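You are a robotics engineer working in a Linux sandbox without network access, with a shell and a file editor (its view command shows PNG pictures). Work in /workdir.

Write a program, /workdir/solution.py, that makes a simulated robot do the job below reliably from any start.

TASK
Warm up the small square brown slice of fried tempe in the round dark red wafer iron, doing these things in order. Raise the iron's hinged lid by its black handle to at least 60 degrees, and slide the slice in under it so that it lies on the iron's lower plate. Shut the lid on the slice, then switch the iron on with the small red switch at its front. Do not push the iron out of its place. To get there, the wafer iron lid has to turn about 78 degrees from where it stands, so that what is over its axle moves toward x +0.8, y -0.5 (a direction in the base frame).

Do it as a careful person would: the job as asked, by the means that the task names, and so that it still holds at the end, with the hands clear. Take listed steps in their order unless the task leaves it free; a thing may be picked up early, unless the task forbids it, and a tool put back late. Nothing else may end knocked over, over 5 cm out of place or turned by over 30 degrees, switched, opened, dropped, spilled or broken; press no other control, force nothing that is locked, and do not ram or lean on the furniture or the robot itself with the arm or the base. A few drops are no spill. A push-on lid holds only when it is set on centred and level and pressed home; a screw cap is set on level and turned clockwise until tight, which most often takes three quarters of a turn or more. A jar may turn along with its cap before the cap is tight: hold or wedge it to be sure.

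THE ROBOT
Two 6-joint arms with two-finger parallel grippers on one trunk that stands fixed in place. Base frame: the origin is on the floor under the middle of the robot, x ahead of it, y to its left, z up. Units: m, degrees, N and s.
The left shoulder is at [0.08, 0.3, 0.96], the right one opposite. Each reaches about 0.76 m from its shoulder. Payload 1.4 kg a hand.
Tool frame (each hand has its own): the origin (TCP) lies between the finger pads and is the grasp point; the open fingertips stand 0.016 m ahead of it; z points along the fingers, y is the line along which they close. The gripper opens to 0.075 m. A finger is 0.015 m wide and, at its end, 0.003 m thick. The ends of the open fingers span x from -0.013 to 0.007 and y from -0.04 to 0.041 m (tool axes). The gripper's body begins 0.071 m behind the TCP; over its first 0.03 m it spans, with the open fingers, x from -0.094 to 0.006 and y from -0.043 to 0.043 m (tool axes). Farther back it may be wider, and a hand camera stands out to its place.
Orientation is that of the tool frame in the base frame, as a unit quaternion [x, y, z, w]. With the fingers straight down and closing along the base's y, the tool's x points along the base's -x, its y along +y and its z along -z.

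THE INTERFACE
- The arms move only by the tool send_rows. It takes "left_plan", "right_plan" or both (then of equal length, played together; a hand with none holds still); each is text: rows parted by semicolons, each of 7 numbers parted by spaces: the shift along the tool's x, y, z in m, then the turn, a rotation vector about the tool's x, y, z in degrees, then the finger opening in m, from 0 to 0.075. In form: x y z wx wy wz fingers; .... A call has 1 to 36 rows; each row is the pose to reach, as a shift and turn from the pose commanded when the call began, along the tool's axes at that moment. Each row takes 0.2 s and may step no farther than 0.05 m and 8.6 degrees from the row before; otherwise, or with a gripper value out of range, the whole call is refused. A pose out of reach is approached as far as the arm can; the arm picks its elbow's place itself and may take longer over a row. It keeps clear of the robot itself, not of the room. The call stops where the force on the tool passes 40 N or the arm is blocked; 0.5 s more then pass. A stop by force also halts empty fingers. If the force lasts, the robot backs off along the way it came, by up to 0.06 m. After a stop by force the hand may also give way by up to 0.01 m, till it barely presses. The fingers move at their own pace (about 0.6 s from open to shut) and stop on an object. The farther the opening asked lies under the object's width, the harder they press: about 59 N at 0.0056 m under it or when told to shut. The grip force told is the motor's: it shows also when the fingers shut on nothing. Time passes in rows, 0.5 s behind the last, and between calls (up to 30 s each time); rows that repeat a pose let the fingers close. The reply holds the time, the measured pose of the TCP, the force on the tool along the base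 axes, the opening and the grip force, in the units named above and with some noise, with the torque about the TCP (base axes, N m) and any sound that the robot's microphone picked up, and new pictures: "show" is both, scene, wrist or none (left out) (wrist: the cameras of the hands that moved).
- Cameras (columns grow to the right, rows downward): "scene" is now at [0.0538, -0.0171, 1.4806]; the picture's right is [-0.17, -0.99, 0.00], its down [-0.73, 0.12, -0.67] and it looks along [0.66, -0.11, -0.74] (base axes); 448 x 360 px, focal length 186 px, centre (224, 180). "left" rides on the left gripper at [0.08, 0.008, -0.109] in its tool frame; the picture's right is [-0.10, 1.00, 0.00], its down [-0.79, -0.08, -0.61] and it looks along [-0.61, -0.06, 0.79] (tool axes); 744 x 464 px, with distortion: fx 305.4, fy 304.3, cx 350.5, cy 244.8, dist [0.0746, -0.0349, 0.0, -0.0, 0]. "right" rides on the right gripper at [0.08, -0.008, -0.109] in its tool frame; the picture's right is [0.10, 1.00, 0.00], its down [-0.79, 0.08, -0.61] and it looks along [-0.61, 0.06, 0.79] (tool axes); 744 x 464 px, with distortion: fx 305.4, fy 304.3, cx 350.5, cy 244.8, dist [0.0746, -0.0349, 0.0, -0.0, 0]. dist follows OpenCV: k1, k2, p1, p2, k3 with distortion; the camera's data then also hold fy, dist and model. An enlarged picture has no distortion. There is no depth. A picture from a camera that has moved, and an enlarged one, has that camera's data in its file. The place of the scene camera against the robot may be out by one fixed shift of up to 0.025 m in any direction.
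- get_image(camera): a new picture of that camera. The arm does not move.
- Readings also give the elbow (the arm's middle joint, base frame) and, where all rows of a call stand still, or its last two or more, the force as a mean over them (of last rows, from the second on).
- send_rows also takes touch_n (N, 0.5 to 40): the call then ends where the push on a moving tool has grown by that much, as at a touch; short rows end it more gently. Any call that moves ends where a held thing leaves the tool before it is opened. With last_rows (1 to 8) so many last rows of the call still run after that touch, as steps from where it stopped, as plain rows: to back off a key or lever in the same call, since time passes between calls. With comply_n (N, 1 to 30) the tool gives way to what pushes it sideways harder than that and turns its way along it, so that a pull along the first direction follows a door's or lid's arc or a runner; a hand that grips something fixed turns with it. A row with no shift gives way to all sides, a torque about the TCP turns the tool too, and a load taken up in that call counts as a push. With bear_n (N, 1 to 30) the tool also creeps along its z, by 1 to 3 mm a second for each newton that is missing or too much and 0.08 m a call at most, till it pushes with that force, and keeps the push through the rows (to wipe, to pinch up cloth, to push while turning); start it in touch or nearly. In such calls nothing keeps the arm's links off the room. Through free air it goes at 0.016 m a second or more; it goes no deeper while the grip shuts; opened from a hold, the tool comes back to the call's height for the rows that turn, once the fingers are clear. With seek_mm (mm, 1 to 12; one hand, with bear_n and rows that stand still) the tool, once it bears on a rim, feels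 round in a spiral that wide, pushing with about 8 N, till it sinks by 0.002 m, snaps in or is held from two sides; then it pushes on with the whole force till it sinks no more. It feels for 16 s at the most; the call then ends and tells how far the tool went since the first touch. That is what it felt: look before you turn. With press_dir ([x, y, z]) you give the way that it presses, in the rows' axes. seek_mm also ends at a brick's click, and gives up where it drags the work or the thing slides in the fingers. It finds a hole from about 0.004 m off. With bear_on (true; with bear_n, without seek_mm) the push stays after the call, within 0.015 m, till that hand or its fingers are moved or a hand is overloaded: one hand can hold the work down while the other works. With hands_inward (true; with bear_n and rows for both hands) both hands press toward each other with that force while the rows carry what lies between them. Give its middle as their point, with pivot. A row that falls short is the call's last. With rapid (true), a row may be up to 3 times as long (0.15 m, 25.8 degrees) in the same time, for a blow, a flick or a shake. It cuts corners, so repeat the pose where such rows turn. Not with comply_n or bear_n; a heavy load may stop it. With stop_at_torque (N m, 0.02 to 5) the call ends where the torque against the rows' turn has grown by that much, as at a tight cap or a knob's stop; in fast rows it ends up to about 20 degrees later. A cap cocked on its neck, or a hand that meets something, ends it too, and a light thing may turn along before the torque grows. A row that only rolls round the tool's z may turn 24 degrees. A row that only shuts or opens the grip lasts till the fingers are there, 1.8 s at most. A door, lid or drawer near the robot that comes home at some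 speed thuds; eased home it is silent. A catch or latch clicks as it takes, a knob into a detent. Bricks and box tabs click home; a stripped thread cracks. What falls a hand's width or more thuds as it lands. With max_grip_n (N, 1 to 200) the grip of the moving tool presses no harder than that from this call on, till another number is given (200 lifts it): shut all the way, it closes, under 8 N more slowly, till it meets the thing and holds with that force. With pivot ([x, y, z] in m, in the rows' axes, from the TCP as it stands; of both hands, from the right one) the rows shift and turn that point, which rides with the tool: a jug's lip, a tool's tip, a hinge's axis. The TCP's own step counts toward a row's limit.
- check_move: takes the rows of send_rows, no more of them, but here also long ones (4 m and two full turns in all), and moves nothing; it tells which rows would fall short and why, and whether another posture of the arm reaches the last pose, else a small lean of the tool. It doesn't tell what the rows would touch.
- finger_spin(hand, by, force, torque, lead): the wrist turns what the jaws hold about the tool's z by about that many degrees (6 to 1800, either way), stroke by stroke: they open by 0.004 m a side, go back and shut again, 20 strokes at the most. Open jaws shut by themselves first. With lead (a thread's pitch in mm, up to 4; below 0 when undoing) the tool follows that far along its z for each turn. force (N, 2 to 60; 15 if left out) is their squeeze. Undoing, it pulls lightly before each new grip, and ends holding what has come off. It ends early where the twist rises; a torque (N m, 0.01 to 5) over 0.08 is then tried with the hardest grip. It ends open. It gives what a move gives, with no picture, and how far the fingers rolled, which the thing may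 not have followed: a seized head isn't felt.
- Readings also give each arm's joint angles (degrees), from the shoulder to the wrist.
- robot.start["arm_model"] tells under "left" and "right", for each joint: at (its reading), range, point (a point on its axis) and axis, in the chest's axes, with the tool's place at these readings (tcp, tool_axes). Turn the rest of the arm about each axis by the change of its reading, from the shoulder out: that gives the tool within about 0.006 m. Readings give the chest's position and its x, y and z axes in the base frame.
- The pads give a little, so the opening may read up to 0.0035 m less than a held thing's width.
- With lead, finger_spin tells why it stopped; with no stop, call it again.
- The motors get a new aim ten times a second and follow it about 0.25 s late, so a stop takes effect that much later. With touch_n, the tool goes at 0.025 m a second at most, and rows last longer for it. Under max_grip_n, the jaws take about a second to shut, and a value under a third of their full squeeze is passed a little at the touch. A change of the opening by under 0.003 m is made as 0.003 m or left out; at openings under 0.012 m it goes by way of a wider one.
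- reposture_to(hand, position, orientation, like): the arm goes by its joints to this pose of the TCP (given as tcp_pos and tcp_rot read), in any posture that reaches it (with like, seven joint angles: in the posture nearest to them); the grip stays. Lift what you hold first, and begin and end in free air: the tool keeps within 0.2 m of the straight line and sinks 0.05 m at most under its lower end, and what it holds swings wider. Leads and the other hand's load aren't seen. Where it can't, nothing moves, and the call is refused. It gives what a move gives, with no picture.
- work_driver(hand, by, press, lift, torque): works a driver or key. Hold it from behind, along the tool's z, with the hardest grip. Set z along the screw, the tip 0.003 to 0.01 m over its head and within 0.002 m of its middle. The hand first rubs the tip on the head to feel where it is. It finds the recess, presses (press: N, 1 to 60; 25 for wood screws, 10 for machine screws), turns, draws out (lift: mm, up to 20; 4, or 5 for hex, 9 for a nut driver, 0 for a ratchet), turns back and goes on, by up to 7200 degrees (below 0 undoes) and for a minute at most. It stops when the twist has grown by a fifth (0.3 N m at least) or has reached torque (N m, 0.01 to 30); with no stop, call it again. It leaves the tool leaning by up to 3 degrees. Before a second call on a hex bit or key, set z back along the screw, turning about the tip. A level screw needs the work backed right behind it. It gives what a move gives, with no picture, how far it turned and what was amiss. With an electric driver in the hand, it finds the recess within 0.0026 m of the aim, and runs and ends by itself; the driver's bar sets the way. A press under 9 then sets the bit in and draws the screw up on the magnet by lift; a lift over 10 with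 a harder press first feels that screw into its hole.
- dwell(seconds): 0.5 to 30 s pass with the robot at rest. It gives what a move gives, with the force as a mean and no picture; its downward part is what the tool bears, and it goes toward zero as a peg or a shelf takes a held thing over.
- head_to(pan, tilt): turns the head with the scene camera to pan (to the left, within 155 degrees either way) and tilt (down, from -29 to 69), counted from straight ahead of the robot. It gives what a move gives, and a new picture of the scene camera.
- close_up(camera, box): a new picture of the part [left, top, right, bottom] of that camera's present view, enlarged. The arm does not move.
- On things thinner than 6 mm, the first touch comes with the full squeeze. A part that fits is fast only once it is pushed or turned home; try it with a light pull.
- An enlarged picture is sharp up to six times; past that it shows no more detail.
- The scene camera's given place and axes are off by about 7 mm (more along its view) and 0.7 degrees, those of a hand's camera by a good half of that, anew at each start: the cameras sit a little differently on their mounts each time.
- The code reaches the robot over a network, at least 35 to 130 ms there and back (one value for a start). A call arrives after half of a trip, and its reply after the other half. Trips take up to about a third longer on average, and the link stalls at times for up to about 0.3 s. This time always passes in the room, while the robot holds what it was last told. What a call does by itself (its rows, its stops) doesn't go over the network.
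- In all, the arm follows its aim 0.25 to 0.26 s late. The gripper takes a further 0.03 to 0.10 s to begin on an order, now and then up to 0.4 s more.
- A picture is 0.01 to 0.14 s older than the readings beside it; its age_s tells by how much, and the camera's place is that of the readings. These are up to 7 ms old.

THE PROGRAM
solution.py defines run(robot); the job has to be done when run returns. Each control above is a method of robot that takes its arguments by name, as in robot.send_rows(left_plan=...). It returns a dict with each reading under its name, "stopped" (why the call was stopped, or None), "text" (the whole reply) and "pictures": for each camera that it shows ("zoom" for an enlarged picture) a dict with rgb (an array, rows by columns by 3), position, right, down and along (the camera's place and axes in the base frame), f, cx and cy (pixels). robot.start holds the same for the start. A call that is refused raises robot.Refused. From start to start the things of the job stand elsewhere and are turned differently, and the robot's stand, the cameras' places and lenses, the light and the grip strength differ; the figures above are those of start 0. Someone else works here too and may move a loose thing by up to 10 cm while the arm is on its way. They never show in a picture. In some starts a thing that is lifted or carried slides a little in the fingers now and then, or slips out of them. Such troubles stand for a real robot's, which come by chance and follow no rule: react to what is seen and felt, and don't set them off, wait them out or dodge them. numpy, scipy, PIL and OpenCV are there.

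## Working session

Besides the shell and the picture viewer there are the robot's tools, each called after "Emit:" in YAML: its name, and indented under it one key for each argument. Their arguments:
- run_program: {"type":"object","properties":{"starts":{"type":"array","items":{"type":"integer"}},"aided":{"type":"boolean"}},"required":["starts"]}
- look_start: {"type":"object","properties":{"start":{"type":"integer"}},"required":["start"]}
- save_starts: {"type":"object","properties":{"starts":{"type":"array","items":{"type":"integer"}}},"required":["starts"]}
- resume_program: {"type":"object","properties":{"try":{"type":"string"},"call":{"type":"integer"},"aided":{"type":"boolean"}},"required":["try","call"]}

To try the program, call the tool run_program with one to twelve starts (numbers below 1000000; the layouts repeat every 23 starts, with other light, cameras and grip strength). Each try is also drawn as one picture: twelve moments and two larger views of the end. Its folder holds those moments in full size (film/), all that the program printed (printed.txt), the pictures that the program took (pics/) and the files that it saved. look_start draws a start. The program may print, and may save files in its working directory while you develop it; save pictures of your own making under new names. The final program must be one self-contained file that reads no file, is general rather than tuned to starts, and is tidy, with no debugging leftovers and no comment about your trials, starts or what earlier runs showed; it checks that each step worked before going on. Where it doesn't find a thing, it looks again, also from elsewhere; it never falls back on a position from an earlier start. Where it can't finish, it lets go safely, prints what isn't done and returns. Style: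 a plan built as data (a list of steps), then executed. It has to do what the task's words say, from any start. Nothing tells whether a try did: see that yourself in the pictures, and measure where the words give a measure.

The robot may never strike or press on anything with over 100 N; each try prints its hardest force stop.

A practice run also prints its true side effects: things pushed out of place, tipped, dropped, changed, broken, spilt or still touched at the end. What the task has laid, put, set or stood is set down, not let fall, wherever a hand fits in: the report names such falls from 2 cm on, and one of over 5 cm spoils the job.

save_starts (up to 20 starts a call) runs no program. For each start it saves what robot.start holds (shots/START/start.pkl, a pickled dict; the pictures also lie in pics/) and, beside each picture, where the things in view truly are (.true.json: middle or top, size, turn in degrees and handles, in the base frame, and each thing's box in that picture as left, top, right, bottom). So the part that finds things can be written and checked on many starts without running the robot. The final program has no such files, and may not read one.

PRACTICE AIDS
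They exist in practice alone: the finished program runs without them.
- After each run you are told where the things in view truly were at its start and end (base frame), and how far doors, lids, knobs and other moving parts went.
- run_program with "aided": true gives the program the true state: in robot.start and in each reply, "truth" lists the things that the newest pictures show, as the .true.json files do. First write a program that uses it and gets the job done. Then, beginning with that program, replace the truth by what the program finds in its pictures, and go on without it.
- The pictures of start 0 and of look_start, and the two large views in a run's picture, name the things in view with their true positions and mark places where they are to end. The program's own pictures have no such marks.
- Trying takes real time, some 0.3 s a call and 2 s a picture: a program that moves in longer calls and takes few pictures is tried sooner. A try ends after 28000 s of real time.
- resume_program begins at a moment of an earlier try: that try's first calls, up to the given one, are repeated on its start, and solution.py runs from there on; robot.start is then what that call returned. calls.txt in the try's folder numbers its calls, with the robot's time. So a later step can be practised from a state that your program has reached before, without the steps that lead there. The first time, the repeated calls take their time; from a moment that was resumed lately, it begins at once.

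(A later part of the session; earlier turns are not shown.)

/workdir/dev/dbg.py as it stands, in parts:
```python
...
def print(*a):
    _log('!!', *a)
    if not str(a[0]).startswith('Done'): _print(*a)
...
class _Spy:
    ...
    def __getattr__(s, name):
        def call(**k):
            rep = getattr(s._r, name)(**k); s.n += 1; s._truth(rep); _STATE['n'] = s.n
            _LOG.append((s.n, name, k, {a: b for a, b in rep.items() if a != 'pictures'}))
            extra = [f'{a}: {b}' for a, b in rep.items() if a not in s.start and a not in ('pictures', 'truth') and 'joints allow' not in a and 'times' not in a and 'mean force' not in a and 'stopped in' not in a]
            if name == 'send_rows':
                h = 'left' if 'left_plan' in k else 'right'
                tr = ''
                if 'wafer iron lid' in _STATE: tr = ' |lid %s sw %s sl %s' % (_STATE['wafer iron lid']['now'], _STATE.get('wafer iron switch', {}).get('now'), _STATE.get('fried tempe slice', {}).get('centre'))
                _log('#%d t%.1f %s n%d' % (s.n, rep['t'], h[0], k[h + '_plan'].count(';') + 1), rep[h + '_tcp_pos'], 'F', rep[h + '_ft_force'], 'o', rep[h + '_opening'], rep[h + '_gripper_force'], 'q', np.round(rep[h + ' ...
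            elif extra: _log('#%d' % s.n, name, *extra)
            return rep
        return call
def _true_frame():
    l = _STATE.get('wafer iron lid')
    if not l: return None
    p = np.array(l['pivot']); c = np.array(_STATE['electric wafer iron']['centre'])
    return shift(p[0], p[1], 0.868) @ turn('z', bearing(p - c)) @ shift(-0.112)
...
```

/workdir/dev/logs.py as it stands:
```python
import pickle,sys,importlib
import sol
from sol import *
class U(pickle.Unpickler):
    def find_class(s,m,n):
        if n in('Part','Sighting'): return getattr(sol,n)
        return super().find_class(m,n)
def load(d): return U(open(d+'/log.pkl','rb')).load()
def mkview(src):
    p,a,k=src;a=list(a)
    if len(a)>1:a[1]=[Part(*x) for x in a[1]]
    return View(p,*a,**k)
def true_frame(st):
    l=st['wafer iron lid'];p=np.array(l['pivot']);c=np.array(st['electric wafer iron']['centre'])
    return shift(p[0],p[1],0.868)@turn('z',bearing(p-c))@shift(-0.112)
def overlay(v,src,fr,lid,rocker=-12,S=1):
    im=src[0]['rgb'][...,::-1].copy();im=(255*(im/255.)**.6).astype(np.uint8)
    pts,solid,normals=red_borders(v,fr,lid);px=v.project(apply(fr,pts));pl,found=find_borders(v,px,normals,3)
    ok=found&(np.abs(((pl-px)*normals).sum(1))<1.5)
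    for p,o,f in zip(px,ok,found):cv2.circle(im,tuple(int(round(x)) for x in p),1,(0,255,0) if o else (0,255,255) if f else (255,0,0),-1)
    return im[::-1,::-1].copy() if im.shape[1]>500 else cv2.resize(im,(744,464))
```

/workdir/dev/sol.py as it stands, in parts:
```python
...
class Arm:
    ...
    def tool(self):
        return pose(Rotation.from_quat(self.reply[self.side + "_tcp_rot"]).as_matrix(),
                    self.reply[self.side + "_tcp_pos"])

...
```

Emit:
run_program:
  starts: [12,19]
  aided: true

```text
start 12: the program ran to its end; ended at 134 s after 89 calls; force stops 0; side effects: none; picture: runs/012_start12/film.png
truly, at the start (base frame, m): wafer iron lid middle [0.547, -0.211, 0.952], turned to -0.0 degrees (shut 0.0, open 100.0); fried tempe slice middle [0.551, -0.014, 0.874], turned -7.0 degrees; wafer iron switch middle [0.456, -0.12, 0.897], turned to -12.0 degrees (shut -12.0, open 12.0); sauce bowl middle [0.585, 0.296, 0.897], turned -96.0 degrees; enamel milk cup middle [0.578, 0.419, 0.906], turned -96.0 degrees; electric wafer iron middle [0.551, -0.214, 0.901], turned -126.0 degrees; batter jug middle [0.49, -0.498, 0.918], turned -156.0 degrees; mould top drawer middle [0.69, 0.541, 0.646], slid to 0.0 (shut 0.0, open 0.384)
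truly, at the end (base frame, m): wafer iron lid middle [0.547, -0.209, 0.952], turned to 0.1 degrees (shut 0.0, open 100.0); wafer iron switch middle [0.457, -0.116, 0.899], turned to 12.0 degrees (shut -12.0, open 12.0); electric wafer iron middle [0.551, -0.212, 0.901], turned -127.0 degrees; batter jug middle [0.49, -0.498, 0.918], turned -156.0 degrees; sauce bowl middle [0.585, 0.296, 0.897], turned -96.0 degrees; enamel milk cup middle [0.578, 0.419, 0.906], turned -96.0 degrees
truly, parts that move: wafer iron lid turns from 0 (shut) to 100 (open) degrees: -0 at the start, -0 to 74.9 on the way, 0.1 at the end; wafer iron switch turns from -12 (shut) to 12 (open) degrees: -12 at the start, -12 to 12 on the way, 12 at the end; mould top drawer slides from 0 (shut) to 384 (open) mm: 0 at the start, 0 to 0 on the way, 0 at the end; peanut mill crank turns from 0 (shut) to 360 (open) degrees: 0 at the start, 0 to 0 on the way, 0 at the end

start 19: the program ran to its end; ended at 174 s after 120 calls; force stops 0; side effects: none; picture: runs/012_start19/film.png
truly, at the start (base frame, m): wafer iron lid middle [0.52, -0.195, 0.952], turned to -0.0 degrees (shut 0.0, open 100.0); fried tempe slice middle [0.515, 0.024, 0.874], turned -109.0 degrees; wafer iron switch middle [0.428, -0.104, 0.897], turned to -12.0 degrees (shut -12.0, open 12.0); sauce bowl middle [0.553, 0.312, 0.897], turned -96.0 degrees; enamel milk cup middle [0.546, 0.436, 0.906], turned -96.0 degrees; electric wafer iron middle [0.524, -0.198, 0.901], turned -126.0 degrees; batter jug middle [0.465, -0.482, 0.918], turned -156.0 degrees; mould top drawer middle [0.657, 0.558, 0.646], slid to 0.0 (shut 0.0, open 0.384)
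truly, at the end (base frame, m): wafer iron lid middle [0.524, -0.186, 0.952], turned to 0.0 degrees (shut 0.0, open 100.0); wafer iron switch middle [0.438, -0.089, 0.899], turned to 12.0 degrees (shut -12.0, open 12.0); electric wafer iron middle [0.527, -0.189, 0.901], turned -130.0 degrees; batter jug middle [0.465, -0.482, 0.918], turned -156.0 degrees; sauce bowl middle [0.553, 0.312, 0.897], turned -96.0 degrees; enamel milk cup middle [0.546, 0.436, 0.906], turned -96.0 degrees; electric wafer iron cord middle [0.766, -0.39, 0.968]
truly, parts that move: wafer iron lid turns from 0 (shut) to 100 (open) degrees: -0 at the start, -0 to 75.9 on the way, 0 at the end; wafer iron switch turns from -12 (shut) to 12 (open) degrees: -12 at the start, -12 to 12 on the way, 12 at the end; mould top drawer slides from 0 (shut) to 384 (open) mm: 0 at the start, 0 to 0 on the way, 0 at the end; peanut mill crank turns from 0 (shut) to 360 (open) degrees: 0 at the start, 0 to 0 on the way, 0 at the end
  the left hand does not get to its place
  the left hand has lost sight of the iron
```

```bash
cd /workdir; cat > dev/lg.sh <<'E'
#!/bin/bash
# lg.sh run_dir from_pattern to_pattern
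sed -n "/$2/,/$3/p" /workdir/runs/$1/log.txt | sed 's/true-read rot/R/; s/stopped in row \([0-9]*\).*left the tool[^|]*/LEFT@\1 /; s/, / /g; s/  */ /g' | cut -c1-${4:-170}
E
chmod +x dev/lg.sh; dev/lg.sh 012_start19 'ready_hands' 'lid_is_open'; dev/lg.sh 012_start19 '< lid_is_shut' 'iron_is_on'
```

```text
< ready_hands 
!! Done: get the hands ready.
#11 t15.3 r n10 [0.3432 -0.1945 1.0417] F [-2.6 0.1 -1.8] o 0.075 0.0 q [ 13 -17 110 50 71 -25] |lid -0.0 sw -12.0 sl [0.515 0.024 0.874]
#12 get_image taken: 
 iron@12 share 0.92 n 216 lid -0.2 tcp [-143.7 -105.8 161.6] moved [17.5 3.5 2.9] R [0.4 5.2 1.7] pos [ 1.1 -5.5 -12.1]
 iron@12 share 0.92 n 217 lid -0.2 tcp [-143.5 -106.1 161.7] moved [ 3.4 25.2 1.4] R [0.4 5.2 1.8] pos [ 1.1 -5.9 -12. ]
 iron@12 share 0.93 n 218 lid -0.2 tcp [-144. -105.4 161.5] moved [ 41.7 -34.7 2.4] R [0.4 5.2 1.5] pos [ 1.1 -5. -12.2]
#13 t19.8 r n15 [0.3548 -0.1555 1.0259] F [-1.1 1.0 3.3] o 0.0499 0.0 q [ 27 -38 167 -29 77 -96] |lid -0.0 sw -12.0 sl [0.515 0.024 0.874]
#14 t21.4 r n5 [0.3651 -0.1499 0.9805] F [-0.5 -0.6 2.8] o 0.0499 0.1 q [ 27 -20 172 -52 77 -96] |lid -0.0 sw -12.0 sl [0.515 0.024 0.874]
#15 get_image taken: 
 iron@15 share 0.25 n 32 lid -0.4 tcp [-146.8 -51.7 92.1] moved [11.3 7.8 -6.8] R [-1.1 4.2 -0.2] pos [ 8. -4.3 -20.4]
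 iron@15 share 0.82 n 96 lid -0.1 tcp [-143.4 -45.9 85.6] moved [ 14.7 13.6 -13.4] R [-2.8 5.1 2.8] pos [ 14.1 -1.5 -26.9]
#16 t23.6 r n4 [0.3889 -0.1253 0.982] F [-1.8 -2.0 1.4] o 0.0499 0.1 q [ 31 -7 167 -62 81 -93] |lid -0.0 sw -12.0 sl [0.515 0.024 0.874]
#17 t27.1 r n3 [0.39 -0.1248 0.9806] F [-0.3 -2.0 0.4] o 0.0226 6.6 q [ 31 -6 167 -63 81 -93] |lid -0.0 sw -12.0 sl [0.515 0.024 0.874]
#18 t28.3 r n3 [0.39 -0.1248 0.9806] F [-1.6 -1.0 -0.1] o 0.0226 6.0 q [ 31 -6 167 -63 81 -93] |lid -0.0 sw -12.0 sl [0.515 0.024 0.874]
< take_handle 
#19 t32.7 r n18 [0.4591 -0.1974 1.1675] F [1.8 4.4 -3.6] o 0.0177 7.2 q [ -2 -16 124 -20 38 -36] |lid 50.3 sw -12.0 sl [0.515 0.024 0.874]
#20 t35.1 r n9 [0.5341 -0.2558 1.2106] F [-2.6 4.4 -6.4] o 0.018 8.1 q [-13 6 96 -22 25 -5] |lid 74.5 sw -12.0 sl [0.515 0.024 0.874]
#21 t36.5 r n3 [0.5343 -0.2636 1.2135] F [-3.0 0.3 -4.3] o 0.0499 0.2 q [-14 6 96 -23 25 -4] |lid 74.3 sw -12.0 sl [0.515 0.024 0.874]
< raise_lid 
 iron@22 share 0.93 n 590 lid 73.4 tcp [1.5 1.4 1.3] moved [1.5 1.4 1.3] R [-0.5 0.6 -0.2] pos [ -5.3 -25.6 -11.5]
< watch_iron 
< lid_is_open True
< lid_is_shut True
!! Done: shut the lid.
#92 t134.3 l n17 [0.3673 -0.0192 1.0016] F [-4.4 6.3 -0.2] o 0.0 0.1 q [ 56 -1 141 -33 101 -84] |lid 0.1 sw -12.0 sl [0.521 -0.183 0.93]
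#93 t135.7 l n4 [0.3774 -0.035 0.9587] F [-0.6 0.3 2.0] o 0.0 0.0 q [ 56 11 142 -46 100 -84] |lid 0.1 sw -12.0 sl [0.521 -0.183 0.93]
#94 get_image taken: 
 iron@94 share 0.79 n 220 lid -0.2 tcp [-209. 24.9 82.8] moved [ 3.5 -2.5 3.3] R [ 3.7 -0.1 0.3] pos [ 4.2 0.9 -7.9]
 iron@94 share 0.79 n 220 lid -0.2 tcp [-208.9 24.8 82.8] moved [-1.5 7.8 0. ] R [ 3.6 -0.1 0.3] pos [ 4.2 0.8 -7.9]
 iron@94 share 0.79 n 219 lid -0.2 tcp [-209. 25. 82.9] moved [ 7.3 -16.2 2.1] R [ 3.7 -0.1 0.2] pos [ 4.2 1. -7.8]
#95 t138.1 l n5 [0.3923 -0.051 0.9273] F [-3.1 2.8 2.5] o 0.0 0.0 q [ 55 22 138 -54 98 -84] |lid 0.1 sw -12.0 sl [0.521 -0.183 0.93]
#96 get_image taken: 
 iron@96 share 0.70 n 203 lid -0.3 tcp [-186.4 21.3 52.6] moved [ 2.1 -2.5 2.1] R [ 5.7 0.4 -0.8] pos [ 4.4 -0.4 -6.7]
 switch@96 False
#97 t140.4 l n6 [0.4142 -0.0696 0.9198] F [-2.7 1.8 1.0] o 0.0 0.0 q [ 54 28 132 -56 98 -84] |lid 0.1 sw -12.0 sl [0.521 -0.183 0.93]
#98 get_image taken: 
 iron@98 share 0.55 n 129 lid -0.5 tcp [-157.3 20.4 42.9] moved [ 0.9 -0.9 -0.2] R [ 3.7 0.7 -0.8] pos [ 4.2 -1.1 -8.9]
 switch@98 False
< home_in 
#99 t142.0 l n3 [0.4199 -0.0732 0.9218] F [-1.0 -0.7 3.0] o 0.0 0.1 q [ 54 28 130 -54 98 -86] |lid 0.1 sw -12.0 sl [0.521 -0.183 0.93]
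#100 t143.0 l n2 [0.4206 -0.0743 0.9209] F [-4.4 3.5 2.1] o 0.0 0.1 q [ 54 29 130 -54 98 -86] |lid 0.3 sw -11.8 sl [0.521 -0.183 0.93]
#101 t144.1 l n2 [0.4207 -0.0743 0.9208] F [-5.0 5.2 2.4] o 0.0 0.1 q [ 54 29 130 -54 98 -86] |lid 0.2 sw -11.6 sl [0.521 -0.183 0.93]
#102 t145.1 l n2 [0.4209 -0.0746 0.9206] F [-7.1 7.4 4.5] o 0.0 0.1 q [ 54 29 130 -54 98 -86] |lid -0.0 sw -11.1 sl [0.521 -0.183 0.93]
#103 t146.1 l n2 [0.4215 -0.0749 0.9212] F [-8.1 8.9 4.4] o 0.0 0.1 q [ 54 29 130 -54 98 -86] |lid 0.0 sw -6.7 sl [0.521 -0.183 0.93]
#104 t147.1 l n2 [0.4253 -0.0783 0.9228] F [-7.8 8.0 3.4] o 0.0 0.0 q [ 53 30 128 -54 98 -86] heard: click |lid -0.0 sw 12.0 sl [0.521 -0.184 0.93]
#105 t148.9 l n6 [0.3974 -0.0451 0.9238] F [3.4 -2.0 -2.7] o 0.0 0.2 q [ 54 22 139 -55 99 -86] |lid 0.0 sw 12.0 sl [0.521 -0.184 0.93]
#106 get_image taken: 
 iron@106 share 0.53 n 152 lid -0.5 tcp [-186.5 30.6 46.9] moved [-1. 2. -1.8] R [ 3.6 0.4 -0.1] pos [ 5.1 0. -8.9]
 iron@106 share 0.53 n 152 lid -0.5 tcp [-186.5 30.6 46.9] moved [-1. 2. -1.8] R [ 3.6 0.4 -0.1] pos [ 5.1 -0. -8.9]
!! the left hand has lost sight of the iron
#107 t151.0 l n3 [0.3973 -0.0451 0.925] F [2.5 -0.6 -3.3] o 0.022 0.1 q [ 54 22 139 -55 99 -85] |lid 0.0 sw 12.0 sl [0.521 -0.184 0.93]
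#108 t152.4 l n4 [0.3486 0.0005 0.9473] F [3.2 -3.3 -2.4] o 0.022 0.0 q [ 56 7 154 -55 101 -85] |lid 0.0 sw 12.0 sl [0.521 -0.184 0.93]
#109 t156.7 l n18 [0.3591 0.2835 1.0559] F [-1.8 -1.0 -3.7] o 0.022 0.1 q [ 5 -27 119 39 93 -3] |lid 0.0 sw 12.0 sl [0.521 -0.184 0.93]
#110 t157.7 l n2 [0.3603 0.2999 1.0581] F [-1.9 -0.8 -3.9] o 0.022 0.0 q [ 0 -23 114 44 90 0] |lid 0.0 sw 12.0 sl [0.521 -0.184 0.93]
 iron@111 share 0.87 n 235 lid -0.6 tcp [-1. -0. -0.1] moved [-1. -0. -0.1] R [-0.2 0.6 -0.6] pos [ -4.3 -26.2 -13. ]
#112 t162.2 l n17 [0.3657 -0.0128 0.9948] F [-3.6 5.4 1.4] o 0.0 2.9 q [ 55 0 144 -39 100 -84] |lid 0.0 sw 12.0 sl [0.521 -0.184 0.93]
#113 t163.6 l n4 [0.3756 -0.0277 0.9515] F [-0.7 1.5 2.5] o 0.0 2.7 q [ 55 13 144 -52 100 -85] |lid 0.0 sw 12.0 sl [0.521 -0.184 0.93]
#114 get_image taken: 
 iron@114 share 0.70 n 214 lid -0.4 tcp [-216.1 28.6 75.4] moved [-4.5 -2.5 -2. ] R [ 3.5 -0.2 0.4] pos [ 2.9 -0.1 -8.1]
 iron@114 share 0.70 n 215 lid -0.4 tcp [-216.1 28.5 75.4] moved [-8.4 7.5 0.1] R [ 3.5 -0.2 0.4] pos [ 2.8 -0.1 -8.1]
 iron@114 share 0.70 n 215 lid -0.4 tcp [-216.1 28.6 75.3] moved [ -1. -15.9 -3.6] R [ 3.5 -0.2 0.3] pos [ 3. -0. -8.2]
#115 t166.7 l n5 [0.3947 -0.0527 0.9292] F [-3.4 2.9 2.4] o 0.0 2.6 q [ 54 21 138 -53 98 -85] |lid 0.0 sw 12.0 sl [0.521 -0.184 0.93]
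#116 get_image taken: 
 iron@116 share 0.61 n 178 lid -0.6 tcp [-184. 21. 53.4] moved [ 2.2 -2. 1.8] R [ 5. 0.3 -0.5] pos [ 3.7 -1.4 -7.8]
 switch@116 True
#117 t168.5 l n4 [0.353 -0.0062 0.9495] F [2.8 -2.1 -2.3] o 0.0 2.8 q [ 56 7 152 -53 99 -85] |lid 0.0 sw 12.0 sl [0.521 -0.184 0.93]
#118 t172.8 l n18 [0.3595 0.2826 1.0534] F [-2.7 0.1 -3.2] o 0.0 2.3 q [ 5 -26 119 39 93 -3] |lid 0.0 sw 12.0 sl [0.521 -0.184 0.93]
#119 t173.8 l n2 [0.3589 0.3001 1.0587] F [-4.1 -0.1 -4.9] o 0.0 3.0 q [ 0 -24 114 44 90 0] |lid 0.0 sw 12.0 sl [0.521 -0.184 0.93]
< switch_on 
 iron@120 share 0.87 n 235 lid -0.6 tcp [-0. -0. -0.1] moved [-0. -0. -0.1] R [-0.1 0.5 -0.7] pos [ -4.4 -26.2 -13.1]
< watch_iron 
< lid_is_shut True
< iron_is_on True
```

```bash
cd /workdir; python3 - <<'E'
s=open('dev/dbg.py').read()
s=s.replace("_STATE.get('fried tempe slice', {}).get('centre'))","_STATE.get('fried tempe slice', {}).get('centre')) + _iron_moved()")
s=s.replace("def _true_frame():","""def _iron_moved():
    t = _STATE.get('electric wafer iron'); now = np.r_[np.array(t['centre']) * 1000, t['yaw']]
    d = now - _STATE.setdefault('first', now); last = _STATE.get('last', d * 0); _STATE['last'] = d
    return ' IRON %s' % d.round().astype(int) if np.abs(d - last).max() > 0.5 else ''
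def _true_frame():""")
s=s.replace("elif extra: _log","elif extra and name != 'get_image': _log")
open('dev/dbg.py','w').write(s)
E
cd dev; python3 - <<'E'
from logs import *
for d in('012_start19','012_start12'):
    L,F=load('../runs/'+d);last=None
    for n,name,k,r in L:
        for t in r.get('truth',[]):
            if t['name']=='electric wafer iron' and (t['centre'],t['yaw'])!=last:last=(t['centre'],t['yaw']);print(d,n,last)
E
./lg.sh 012_start19 '< lid_is_open' '< lid_is_shut' | grep -v get_image
```

```text
012_start19 1 ([0.524, -0.198, 0.901], -126.0)
012_start19 19 ([0.521, -0.199, 0.902], -124.0)
012_start19 20 ([0.52, -0.199, 0.904], -124.0)
012_start19 21 ([0.521, -0.198, 0.901], -124.0)
012_start19 77 ([0.524, -0.19, 0.901], -128.0)
012_start19 78 ([0.526, -0.189, 0.901], -129.0)
012_start19 81 ([0.526, -0.189, 0.901], -130.0)
012_start19 84 ([0.527, -0.188, 0.901], -130.0)
012_start19 104 ([0.527, -0.189, 0.901], -130.0)
012_start12 1 ([0.551, -0.214, 0.901], -126.0)
012_start12 61 ([0.551, -0.213, 0.901], -126.0)
012_start12 64 ([0.551, -0.212, 0.901], -127.0)
< lid_is_open True
!! Done: raise the lid.
 slice@24 [-127.1 180.9 6. ] -> (array([-127.3 180.8 4.6]) 105 0.51) err [-1.3 -0.9 -1.4] yaw 1
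< find_slice 
#25 t40.5 l n9 [0.4474 0.1033 1.0081] F [-4.5 2.7 -3.0] o 0.075 0.1 q [25 9 96 36 84 -9] |lid 74.3 sw -12.0 sl [0.515 0.024 0.874]
 iron@26 share 0.88 n 192 lid 73.4 tcp [-222.5 209.9 134.5] moved [-11.6 5.6 25.9] R [ 3. 1.4 -0.4] pos [ 2.8 -2.5 -5.6]
 iron@26 share 0.88 n 192 lid 73.4 tcp [-222.7 209.9 134.6] moved [ 8.9 22.2 21. ] R [ 3. 1.4 -0.4] pos [ 2.6 -2.4 -5.5]
 iron@26 share 0.87 n 191 lid 73.4 tcp [-222.2 210.1 134.5] moved [-54.6 -30.9 20.2] R [ 3. 1.5 -0.5] pos [ 3.1 -2.5 -5.6]
 slice@26 [-125.3 178.2 6. ] -> (array([-121.5 177.1 2. ]) 108 0.63) err [ 4.6 -4.6 -4. ] yaw 3
 slice@26 [362.1 327.8 6. ] -> None 
< choose_grasp (np.float64(16.379245206946166) np.float64(46.0) 0.065)
#27 t43.4 l n7 [0.4666 0.0359 0.9545] F [1.5 -1.0 1.6] o 0.0651 0.0 q [ 36 17 100 17 101 15] |lid 74.3 sw -12.0 sl [0.515 0.024 0.874]
 slice@28 [-125.3 178.2 6. ] -> (array([-124.4 178.4 1.1]) 105 0.28) err [ 1.7 -3.3 -4.9] yaw 1
#29 t45.1 l n5 [0.4914 0.0256 0.9138] F [0.8 0.2 0.0] o 0.0651 0.0 q [ 35 26 98 11 101 14] |lid 74.3 sw -12.0 sl [0.515 0.024 0.874]
 slice@30 [-124.4 178.4 1.1] -> (array([-122.2 182.8 -0.6]) 106 0.43) err [ 3.8 1.1 -6.6] yaw 2
#31 t47.3 l n7 [0.5096 0.0221 0.891] F [-4.8 2.0 -0.1] o 0.0651 0.1 q [ 34 31 95 9 100 14] |lid 74.3 sw -12.0 sl [0.515 0.024 0.874]
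 slice@32 [-122.2 182.8 -0.6] -> (array([-121.7 183.8 -1.2]) 108 0.45) err [ 4.4 2.1 -7.2] yaw 3
< home_in 
#33 t50.5 l n3 [0.5123 0.0208 0.893] F [-3.2 0.5 0.7] o 0.0298 6.5 q [ 34 31 94 9 100 14] |lid 74.3 sw -12.0 sl [0.515 0.022 0.874]
#34 t51.7 l n3 [0.5123 0.0208 0.893] F [-2.0 1.4 1.0] o 0.0298 5.4 q [ 34 31 94 9 100 14] |lid 74.3 sw -12.0 sl [0.515 0.022 0.874]
#35 t53.1 l n4 [0.5114 0.0216 0.8994] F [-0.7 -0.7 -2.7] o 0.0295 6.2 q [ 34 31 92 12 100 14] |lid 74.3 sw -12.0 sl [0.514 0.023 0.88]
< pick_slice 
#36 t54.6 l n4 [0.5106 0.0235 0.9713] F [-1.5 0.0 -4.9] o 0.0295 5.4 q [ 34 27 81 27 100 14] |lid 74.3 sw -12.0 sl [0.513 0.023 0.951]
#37 t57.2 l n10 [0.4266 -0.0891 0.9774] F [3.7 -3.7 -0.1] o 0.0295 6.0 q [46 22 93 11 89 1] |lid 74.3 sw -12.0 sl [0.432 -0.089 0.955]
 iron@38 share 0.76 n 193 lid 72.4 tcp [-138. 42.5 99.7] moved [-1.5 4. 5.3] R [3.7 0. 0.1] pos [ 1.5 3.7 -9.7]
#39 t59.9 l n8 [0.4996 -0.1762 0.9863] F [-5.4 7.2 -2.9] o 0.0295 5.6 q [47 49 51 24 88 1] |lid 74.3 sw -12.0 sl [0.506 -0.178 0.963]
 iron@40 share 0.79 n 110 lid 73.0 tcp [-29.3 10.4 104.7] moved [-0.5 0.3 1.7] R [ 2.4 -1.1 -0. ] pos [ 1.4 4. -13.6]
#41 t61.7 l n4 [0.5134 -0.1923 0.9738] F [-6.3 7.2 -3.2] o 0.0295 6.2 q [47 61 30 34 88 1] |lid 74.3 sw -12.0 sl [0.519 -0.193 0.95]
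 iron@42 share 0.84 n 98 lid 72.9 tcp [-8.9 4.8 92. ] moved [ 0.1 -0.4 0.3] R [ 2.5 -1. 0. ] pos [ 1.4 4.1 -13.8]
< overhang 0.007732680615283573
#43 t64.4 l n4 [0.5123 -0.1951 0.9548] F [0.5 -1.1 0.4] o 0.0285 5.2 q [47 60 35 30 88 2] |lid 74.3 sw -12.0 sl [0.518 -0.195 0.931]
 iron@44 share 0.81 n 85 lid 72.8 tcp [-8.9 2.2 72.7] moved [-0.4 -0.5 -0.2] R [ 2.5 -0.9 -0.1] pos [ 1.1 4.8 -14.1]
#45 t65.8 l n3 [0.5108 -0.1935 0.9565] F [-2.5 3.4 -1.4] o 0.0285 5.9 q [47 60 34 31 88 2] |lid 74.3 sw -12.0 sl [0.516 -0.193 0.933]
 iron@46 share 0.80 n 86 lid 72.9 tcp [-11.3 3. 74.3] moved [-0.3 0.3 -0.1] R [ 2.5 -0.9 -0.3] pos [ 1.1 5.1 -14.2]
#47 t67.3 l n3 [0.5119 -0.1949 0.979] F [-6.4 7.3 -1.9] o 0.0285 5.9 q [47 60 30 33 88 2] |lid 74.3 sw -12.0 sl [0.518 -0.196 0.956]
 iron@48 share 0.85 n 110 lid 73.0 tcp [-9. 1.8 97.4] moved [0.4 0.4 0.6] R [ 2.5 -1.1 0.1] pos [ 1.3 4.3 -13.6]
#49 t69.2 l n5 [0.5121 -0.1957 0.9543] F [5.7 -6.0 2.9] o 0.0285 6.1 q [47 60 37 28 88 2] |lid 74.3 sw -12.0 sl [0.517 -0.196 0.931]
 iron@50 share 0.78 n 81 lid 72.9 tcp [-8.9 1.2 72.3] moved [-0.3 -1.1 -0.4] R [ 2.6 -0.9 -0.1] pos [ 0.8 4.6 -14. ]
!! the left hand does not get to its place
#51 t70.9 l n4 [0.472 -0.1528 0.9824] F [7.1 -8.9 1.9] o 0.0285 6.5 q [47 41 63 22 88 2] |lid 74.3 sw -12.0 sl [0.477 -0.153 0.959]
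#52 t74.8 l n16 [0.3597 0.3012 1.0576] F [2.1 -1.1 0.4] o 0.0285 6.4 q [ 0 -23 114 44 90 0] |lid 74.3 sw -12.0 sl [0.361 0.301 1.042]
 iron@53 share 0.94 n 592 lid 73.3 tcp [ 0.2 -0.2 -0.2] moved [ 0.2 -0.2 -0.2] R [-0.7 0.7 -0.3] pos [ -5.2 -25.8 -11.7]
#54 t76.3 l n1 [0.3597 0.3012 1.0577] F [1.6 -0.2 0.6] o 0.0285 6.5 q [ 0 -23 114 44 90 0] |lid 74.3 sw -12.0 sl [0.361 0.301 1.042]
#55 t80.6 l n18 [0.4127 -0.035 0.9921] F [-2.9 5.0 -1.0] o 0.0285 6.2 q [ 44 12 103 13 91 4] |lid 74.3 sw -12.0 sl [0.418 -0.034 0.973]
#56 t82.2 l n5 [0.4227 -0.0928 0.9819] F [-3.5 3.8 -1.0] o 0.0285 6.2 q [46 22 94 10 88 2] |lid 74.3 sw -12.0 sl [0.428 -0.092 0.961]
 iron@57 share 0.79 n 209 lid 72.1 tcp [-139. 37.2 104.3] moved [0.6 0.2 1.8] R [ 3.5 -0.2 0.2] pos [ 1.6 3.5 -9.6]
#58 t85.0 l n8 [0.498 -0.1755 0.9853] F [-5.7 6.1 -2.3] o 0.0285 6.3 q [47 49 51 24 88 2] |lid 74.3 sw -12.0 sl [0.504 -0.176 0.963]
 iron@59 share 0.81 n 109 lid 72.7 tcp [-31.2 10.2 103.5] moved [-0.7 -0. 0.5] R [ 2.4 -1.1 0.1] pos [ 1.3 4.1 -13.8]
#60 t87.1 l n4 [0.5129 -0.1915 0.9741] F [-7.0 8.1 -1.9] o 0.0285 5.9 q [47 60 30 34 88 2] |lid 74.3 sw -12.0 sl [0.518 -0.192 0.951]
 iron@61 share 0.83 n 94 lid 72.8 tcp [-10. 5. 92.3] moved [ 0. -0.6 0.3] R [ 2.5 -1. 0.1] pos [ 1.2 4.1 -13.8]
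< overhang 0.004744943192678337
#62 t89.4 l n5 [0.5125 -0.1953 0.9544] F [6.6 -6.1 1.3] o 0.0285 6.5 q [47 60 34 30 88 2] |lid 74.3 sw -12.0 sl [0.518 -0.195 0.931]
 iron@63 share 0.77 n 80 lid 73.0 tcp [-8.7 2.4 72.5] moved [-0.3 -0.2 0. ] R [ 2.5 -0.9 -0.1] pos [ 1.2 5. -13.9]
#64 t91.1 l n3 [0.5125 -0.1951 0.9545] F [4.9 -3.9 0.8] o 0.0285 6.3 q [47 60 34 30 88 2] |lid 74.3 sw -12.0 sl [0.518 -0.195 0.931]
 iron@65 share 0.75 n 79 lid 73.0 tcp [-8.7 2.6 72.4] moved [ 0.1 0.1 -0.1] R [ 2.5 -0.9 -0.1] pos [ 1.3 5. -14.1]
#66 t92.5 l n3 [0.5121 -0.1948 0.9547] F [3.3 -2.3 0.1] o 0.0285 6.0 q [47 60 34 30 88 2] |lid 74.3 sw -12.0 sl [0.518 -0.195 0.931]
 iron@67 share 0.76 n 78 lid 73.0 tcp [-9.3 2.5 72.2] moved [-0.2 -0.1 -0.4] R [ 2.5 -0.9 -0.2] pos [ 1.2 5. -14.5]
#68 t94.1 l n3 [0.5096 -0.1936 0.9568] F [4.6 -3.7 0.3] o 0.0285 6.0 q [47 60 34 31 88 2] |lid 74.3 sw -12.0 sl [0.515 -0.194 0.933]
 iron@69 share 0.79 n 85 lid 72.9 tcp [-12.1 2.2 74.2] moved [-0. 0.2 -0.1] R [ 2.5 -0.9 -0.3] pos [ 1.2 5. -14.6]
< home_in 
#70 t95.7 l n3 [0.5099 -0.1942 0.9599] F [4.7 -3.0 0.4] o 0.0505 0.1 q [47 60 33 32 88 2] |lid 74.3 sw -12.0 sl [0.515 -0.194 0.931]
#71 t97.8 l n7 [0.4792 -0.1567 0.9938] F [4.3 -5.1 0.9] o 0.0505 0.2 q [47 43 57 26 88 2] |lid 74.3 sw -12.0 sl [0.515 -0.194 0.931]
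 iron@72 share 0.86 n 130 lid 73.0 tcp [-58.1 12.9 111.2] moved [-0.7 -1.8 -1.2] R [ 2.5 -1. -0.4] pos [ -0.8 2.5 -14.6]
 slice@72 [ 0. 0. 62.7] -> (array([-8.5 0.5 61.9]) 168 0.51) err [-2.9 0.5 -1.1] yaw -89
< place_slice 
#73 t99.7 l n4 [0.4438 -0.1169 1.0416] F [6.2 -6.1 1.8] o 0.0505 0.0 q [47 28 71 26 88 2] |lid 74.3 sw -12.0 sl [0.515 -0.194 0.931]
#74 t103.3 l n15 [0.3608 0.299 1.0624] F [-0.2 0.0 -0.2] o 0.0505 0.0 q [ 0 -23 113 44 90 0] |lid 74.3 sw -12.0 sl [0.515 -0.194 0.931]
< load_slice 
< slice_is_on_plate True
!! Done: lay the slice on the plate.
#75 t106.9 r n3 [0.533 -0.2623 1.2228] F [0.0 -0.1 -0.4] o 0.0164 6.3 q [-14 6 95 -23 24 -4] |lid 75.9 sw -12.0 sl [0.515 -0.194 0.931]
#76 t108.1 r n3 [0.533 -0.2623 1.2228] F [1.4 0.9 0.5] o 0.0164 6.5 q [-14 6 95 -23 24 -4] |lid 75.9 sw -12.0 sl [0.515 -0.194 0.931]
< take_handle 
#77 t112.5 r n18 [0.3841 -0.1365 1.0701] F [-5.9 -3.1 3.7] o 0.017 9.7 q [ 18 -30 156 -33 58 -73] |lid 19.9 sw -12.0 sl [0.518 -0.185 0.931]
#78 t114.1 r n5 [0.3755 -0.1208 1.0121] F [-5.9 -1.6 1.5] o 0.018 10.8 q [ 26 -21 164 -46 67 -86] |lid 6.5 sw -12.0 sl [0.52 -0.183 0.931]
#79 t115.3 r n3 [0.3755 -0.1208 1.012] F [-6.7 -2.1 1.3] o 0.018 10.9 q [ 26 -21 164 -46 67 -86] |lid 6.5 sw -12.0 sl [0.52 -0.183 0.931]
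 iron@80 share 0.43 n 45 lid 6.4 tcp [-152.2 -14.1 115.5] moved [-1.4 -7.9 -0. ] R [-4.2 4.6 -4.7] pos [ 22.5 18.9 -28.5]
 iron@80 share 0.43 n 45 lid 6.4 tcp [-152.2 -14. 115.5] moved [-1.4 -7.8 -0. ] R [-4.2 4.6 -4.7] pos [ 22.6 18.9 -28.5]
#81 t117.2 r n4 [0.3735 -0.1177 0.9852] F [-6.2 -2.0 3.1] o 0.0186 7.0 q [ 29 -13 168 -56 72 -91] |lid 0.6 sw -12.0 sl [0.52 -0.183 0.931]
#82 t118.4 r n3 [0.3735 -0.1177 0.9852] F [-6.4 -1.3 3.2] o 0.0186 6.7 q [ 29 -13 168 -56 72 -91] |lid 0.6 sw -12.0 sl [0.52 -0.183 0.931]
 iron@83 share 0.43 n 37 lid 0.3 tcp [-155.1 -14.9 89.9] moved [ 0.3 -7.2 1. ] R [-2.8 5.5 -3. ] pos [ 21.8 17. -27.3]
 iron@83 share 0.44 n 38 lid 0.4 tcp [-155.1 -15.2 90.2] moved [ 0.3 -7.5 1.3] R [-3. 5.5 -3.1] pos [ 21.7 16.8 -27. ]
#84 t120.1 r n2 [0.3752 -0.1172 0.9831] F [-7.1 -2.2 3.7] o 0.0183 5.2 q [ 29 -10 168 -61 73 -92] |lid 0.3 sw -12.0 sl [0.521 -0.183 0.93]
#85 t121.3 r n3 [0.3752 -0.1172 0.9831] F [-6.4 -2.4 3.6] o 0.0183 5.0 q [ 29 -10 168 -61 73 -92] |lid 0.3 sw -12.0 sl [0.521 -0.183 0.93]
 iron@86 share 0.43 n 37 lid 0.3 tcp [-153.9 -11.9 88.6] moved [ 0.5 -5.5 1.9] R [-2.8 5.2 -4. ] pos [ 25. 19.5 -26.5]
 iron@86 share 0.43 n 37 lid 0.2 tcp [-154. -11.7 88.6] moved [ 0.5 -5.2 1.9] R [-2.8 5.2 -4.1] pos [ 25.2 19.8 -26.5]
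#87 t123.4 r n3 [0.3815 -0.1271 0.9821] F [-1.2 -0.4 -1.0] o 0.0502 0.0 q [ 29 -9 168 -62 76 -92] |lid 0.1 sw -12.0 sl [0.521 -0.183 0.93]
#88 t124.9 r n4 [0.3374 -0.1727 1.0007] F [1.7 2.3 0.6] o 0.0502 0.0 q [ 22 -46 172 -23 70 -94] |lid 0.1 sw -12.0 sl [0.521 -0.183 0.93]
#89 t129.2 r n18 [0.3587 -0.2993 1.0567] F [-3.9 1.0 -3.7] o 0.0502 0.0 q [ 0 -24 115 44 90 0] |lid 0.1 sw -12.0 sl [0.521 -0.183 0.93]
#90 t130.0 r n1 [0.3587 -0.2994 1.0567] F [-2.1 0.8 -3.0] o 0.0502 0.1 q [ 0 -24 115 44 90 0] |lid 0.1 sw -12.0 sl [0.521 -0.183 0.93]
< clear_right 
< shut_lid 
 iron@91 share 0.94 n 255 lid -0.4 tcp [ 2.6 -10.7 -1.1] moved [ 2.6 -10.7 -1.1] R [-0.4 0.7 -0.7] pos [ -3.7 -25.8 -12.8]
< watch_iron 
< lid_is_shut True
```

```bash
cd /workdir/dev; wc -l *.py mk.sh; cat mk.sh; cat p1_geom.py
```

```text
    51 base.py
    30 cal.py
    38 cal2.py
    83 dbg.py
    29 e1.py
    50 e2.py
    44 kin.py
    21 logs.py
    16 mont.py
   206 p1_geom.py
   323 p2_vision.py
   150 p3_arm.py
   375 p4_job.py
  1054 sol.py
    15 t.py
    10 t2.py
     7 t3.py
    17 tips.py
    54 tips2.py
   477 v.py
   140 vis0.py
     5 mk.sh
  3195 total
#!/bin/bash
cd /workdir/dev
cat p1_geom.py p2_vision.py p3_arm.py p4_job.py > sol.py
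if [ "$1" = final ]; then cp sol.py ../solution.py; else cat sol.py dbg.py > ../solution.py; fi
python3 -c "import ast;ast.parse(open('/workdir/solution.py').read())"
"""Warm a slice of tempe in a wafer iron.

The right hand takes the lid's handle from the side and swings it; the left hand
carries the slice and presses the switch.  The arms' readings are some degrees off,
so before each contact the hand's own camera fits a model of the iron (or of the
slice) to its picture, and the hand is steered in the frame that it saw.

Iron frame: origin on the counter under the plate's middle, x from the handle to
the hinge, y along the hinge to the left, z up.  Poses are 4 x 4 matrices; lengths
are in metres and angles in degrees.
"""
from collections import namedtuple

import cv2
import numpy as np
from numpy.linalg import inv, norm
from scipy.ndimage import map_coordinates
from scipy.optimize import least_squares
from scipy.spatial import ConvexHull
from scipy.spatial.transform import Rotation


class Failed(Exception):
    """A step could not be done as it was tried."""


# ------------------------------------------------------------------ geometry

def pose(rotation=np.eye(3), position=(0, 0, 0)):
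    matrix = np.eye(4)
    matrix[:3, :3], matrix[:3, 3] = rotation, position
    return matrix


def shift(x=0.0, y=0.0, z=0.0):
    return pose(position=(x, y, z))


def turn(axis, degrees):
    return pose(Rotation.from_euler(axis, degrees, degrees=True).as_matrix())


def twist(x, about):
    """A shift x[:3] and a turn x[3:6] (radians) about a point."""
    rotation = Rotation.from_rotvec(x[3:6]).as_matrix()
    return pose(rotation, x[:3] + about - rotation @ about)


def apply(matrix, points):
    return np.asarray(points) @ matrix[:3, :3].T + matrix[:3, 3]


def unit(vectors):
    return vectors / (norm(vectors, axis=-1, keepdims=True) + 1e-12)


def bearing(vector):
    return np.degrees(np.arctan2(vector[1], vector[0]))


def wrap(angle, period=360.0):
    return (angle + period / 2) % period - period / 2


def tool_pose(position, heading, pitch, roll=0.0, point=(0, 0, 0)):
    """The tool with its `point` at `position` and its fingers `pitch` under level."""
    facing = turn("z", heading) @ turn("y", 90 + pitch) @ turn("z", roll)
    return shift(*position) @ facing @ shift(*-np.asarray(point))


def distance(first, second):
    return norm((first - second)[:3, 3])


def between(start, end, step, degrees=7.0):
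    """Evenly spaced poses after `start`, up to and with `end`."""
    rotation = Rotation.from_matrix(start[:3, :3].T @ end[:3, :3]).as_rotvec()
    way = end[:3, 3] - start[:3, 3]
    count = max(1, int(np.ceil(max(norm(way) / step, np.degrees(norm(rotation)) / degrees))))
    return [pose(start[:3, :3] @ Rotation.from_rotvec(rotation * t).as_matrix(),
                 start[:3, 3] + way * t) for t in np.arange(1, count + 1) / count]


# -------------------------------------------------------------------- shapes

RED, DARK, UNKNOWN = 1, 0, -1
COMPASS = np.array([(np.cos(a), np.sin(a)) for a in np.linspace(0, 2 * np.pi, 48, endpoint=False)])
Part = namedtuple("Part", "corners faces colour spacing")


def part(corners, colour, spacing=0.004):
    """A convex solid; `spacing` is the distance between samples of its outline."""
    faces = ConvexHull(corners).equations
    faces = faces[np.unique(faces.round(4), axis=0, return_index=True)[1]]
    return Part(np.asarray(corners), faces, colour, spacing)


def moved(solid, matrix):
    return solid._replace(corners=apply(matrix, solid.corners), faces=solid.faces @ inv(matrix))


def drum(*rings):
    """Corners of a round body through the given (radius, height) rings."""
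    return np.vstack([np.c_[radius * COMPASS, np.full(len(COMPASS), z)] for radius, z in rings])


def block(low, high, rounding=0.0):
    """Corners of a box with rounded edges."""
    low, high = np.array(low), np.array(high)
    signs = np.array([(i, j, k) for i in (-1, 1) for j in (-1, 1) for k in (-1, 1)])
    bulge = unit(np.argwhere(np.ones((2, 2, 2)))[1:].astype(float))
    core = (low + high) / 2 + signs * ((high - low) / 2 - rounding)
    return np.unique((core[:, None] + rounding * signs[:, None] * bulge).reshape(-1, 3), axis=0)


IRON_RADIUS = 0.104
PLATE_HEIGHT, PLATE_RADIUS = 0.057, 0.074
HINGE = np.array([0.112, 0.0, 0.074])
HANDLE_GRIP = np.array([-0.139, -0.010, 0.087])
SWITCH_AXLE = np.array([-0.1295, 0.020, 0.030])
SWITCH_TOUCH = np.array([-0.135, 0.020, 0.0355])
SWITCH_TILT = 12.0

BASE = [part(drum((0.100, 0.0057), (IRON_RADIUS, 0.046), (0.1015, 0.050)), RED),
        part(drum((0.078, 0.050), (0.078, 0.0675)), DARK),
        part(block((-0.126, -0.050, 0.010), (-0.090, 0.050, 0.048), 0.005), DARK, 0.002),
        part(block((0.092, -0.040, 0.020), (0.130, 0.040, 0.070)), UNKNOWN)]
LID = [part(drum((0.1017, 0.074), (0.085, 0.0964)), RED),
       part(drum((0.0813, 0.0668), (0.0813, 0.074)), DARK),
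       part(block((-0.156, -0.030, 0.080), (-0.095, 0.030, 0.0936), 0.004), DARK, 0.002),
       part(block((0.098, -0.032, 0.066), (0.124, 0.032, 0.100)), UNKNOWN)]
ROCKER = part(block((-0.006, -0.0078, -0.0113), (0.002, 0.0078, 0.0113), 0.0015), RED, 0.0013)

SLICE_SIZE = np.array([0.037, 0.034, 0.012])
HALF_THICKNESS = SLICE_SIZE[2] / 2
SLICE = block(-SLICE_SIZE / 2, SLICE_SIZE / 2, 0.004)

# Tool frame: a fingertip's outline as the hand's camera sees it (y from the pad).
FINGERTIP = np.array([(-0.0245, 0, -0.006), (-0.0059, 0, 0.016), (0.0051, 0, 0.016),
                      (0.0051, 0.0028, 0.016), (0.006, 0.0077, -0.015)])
TIP_CORNER, TIP_MIDDLE = (0.005, 0, 0.016), (0, 0, 0.016)


def lid_pose(angle):
    return shift(*HINGE) @ turn("y", angle) @ shift(*-HINGE)


def rocker(tilt):
    return moved(ROCKER, shift(*SWITCH_AXLE) @ turn("y", tilt))


def iron_parts(lid):
    """The solids of the iron while it is switched off; the lid's come first."""
    return [moved(solid, lid_pose(lid)) for solid in LID] + BASE + [rocker(-SWITCH_TILT)]


def hand_parts(opening):
    """Solids that enclose the fingers and the gripper's body, in the tool frame."""
    profile = ((0.008, 0.019, 0.005), (-0.010, 0.019, 0.005), (0.009, -0.065, 0.018),
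               (-0.098, -0.058, 0.014), (-0.098, -0.075, 0.014))
    fingers = [[(x, side * (opening / 2 + y), z) for x, z, thick in profile for y in (-0.002, thick)]
               for side in (-1, 1)]
    body = block((-0.098, -0.048, -0.120), (0.009, 0.048, -0.055))
    return [part(corners, UNKNOWN) for corners in fingers + [body]]


def cast(solids, eye, rays):
    """For each ray, the index of the first solid that it meets (or -1), and how far."""
    nearest, which = np.full(len(rays), np.inf), np.full(len(rays), -1)
    for index, solid in enumerate(solids):
        middle = solid.corners.mean(0)
        near = np.flatnonzero(norm(np.cross(unit(rays), middle - eye), axis=1)
                              < norm(solid.corners - middle, axis=1).max())
        slope = rays[near] @ solid.faces[:, :3].T
        reach = -(solid.faces @ np.r_[eye, 1]) / np.where(np.abs(slope) < 1e-12, 1e-12, slope)
        enter = np.where(slope < 0, reach, 0).max(1)
        hit = (enter < np.where(slope >= 0, reach, np.inf).min(1)) & (enter < nearest[near])
        nearest[near[hit]], which[near[hit]] = enter[hit], index
    return which, nearest


def outline(solid, eye):
    """Points on a solid's outline as seen from `eye`, and the outward directions there."""
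    rays = solid.corners - eye
    ahead = unit(rays.mean(0))
    across = np.linalg.svd(ahead[None])[2][1:]
    ring = solid.corners[ConvexHull(rays @ across.T / np.maximum(rays @ ahead, 1e-3)[:, None]).vertices]
    sides = np.roll(ring, -1, axis=0) - ring
    length = np.r_[0, np.cumsum(norm(sides, axis=1))]
    along = np.arange(solid.spacing / 2, length[-1], solid.spacing)
    side = np.searchsorted(length, along) - 1
    points = ring[side] + unit(sides[side]) * (along - length[side])[:, None]
    outward = unit(np.cross(points - eye, sides[side]))
    return points, -outward * np.sign(outward @ ahead)[:, None], unit(sides[side])


def clearance(tool, opening, solids):
    """The least distance of the hand and its camera from the solids."""
    lens = block((0.066, -0.022, -0.128), (0.100, 0.022, -0.100))
    clouds = [solid.corners for solid in hand_parts(opening)] + [lens]
    points = np.vstack([(c[:, None] * t + c[None] * (1 - t)).reshape(-1, 3)
                        for c in clouds for t in (0.25, 0.5)])
    points = np.c_[apply(tool, points), np.ones(len(points))]
    return min((points @ solid.faces.T).max(1).min() for solid in solids)
```

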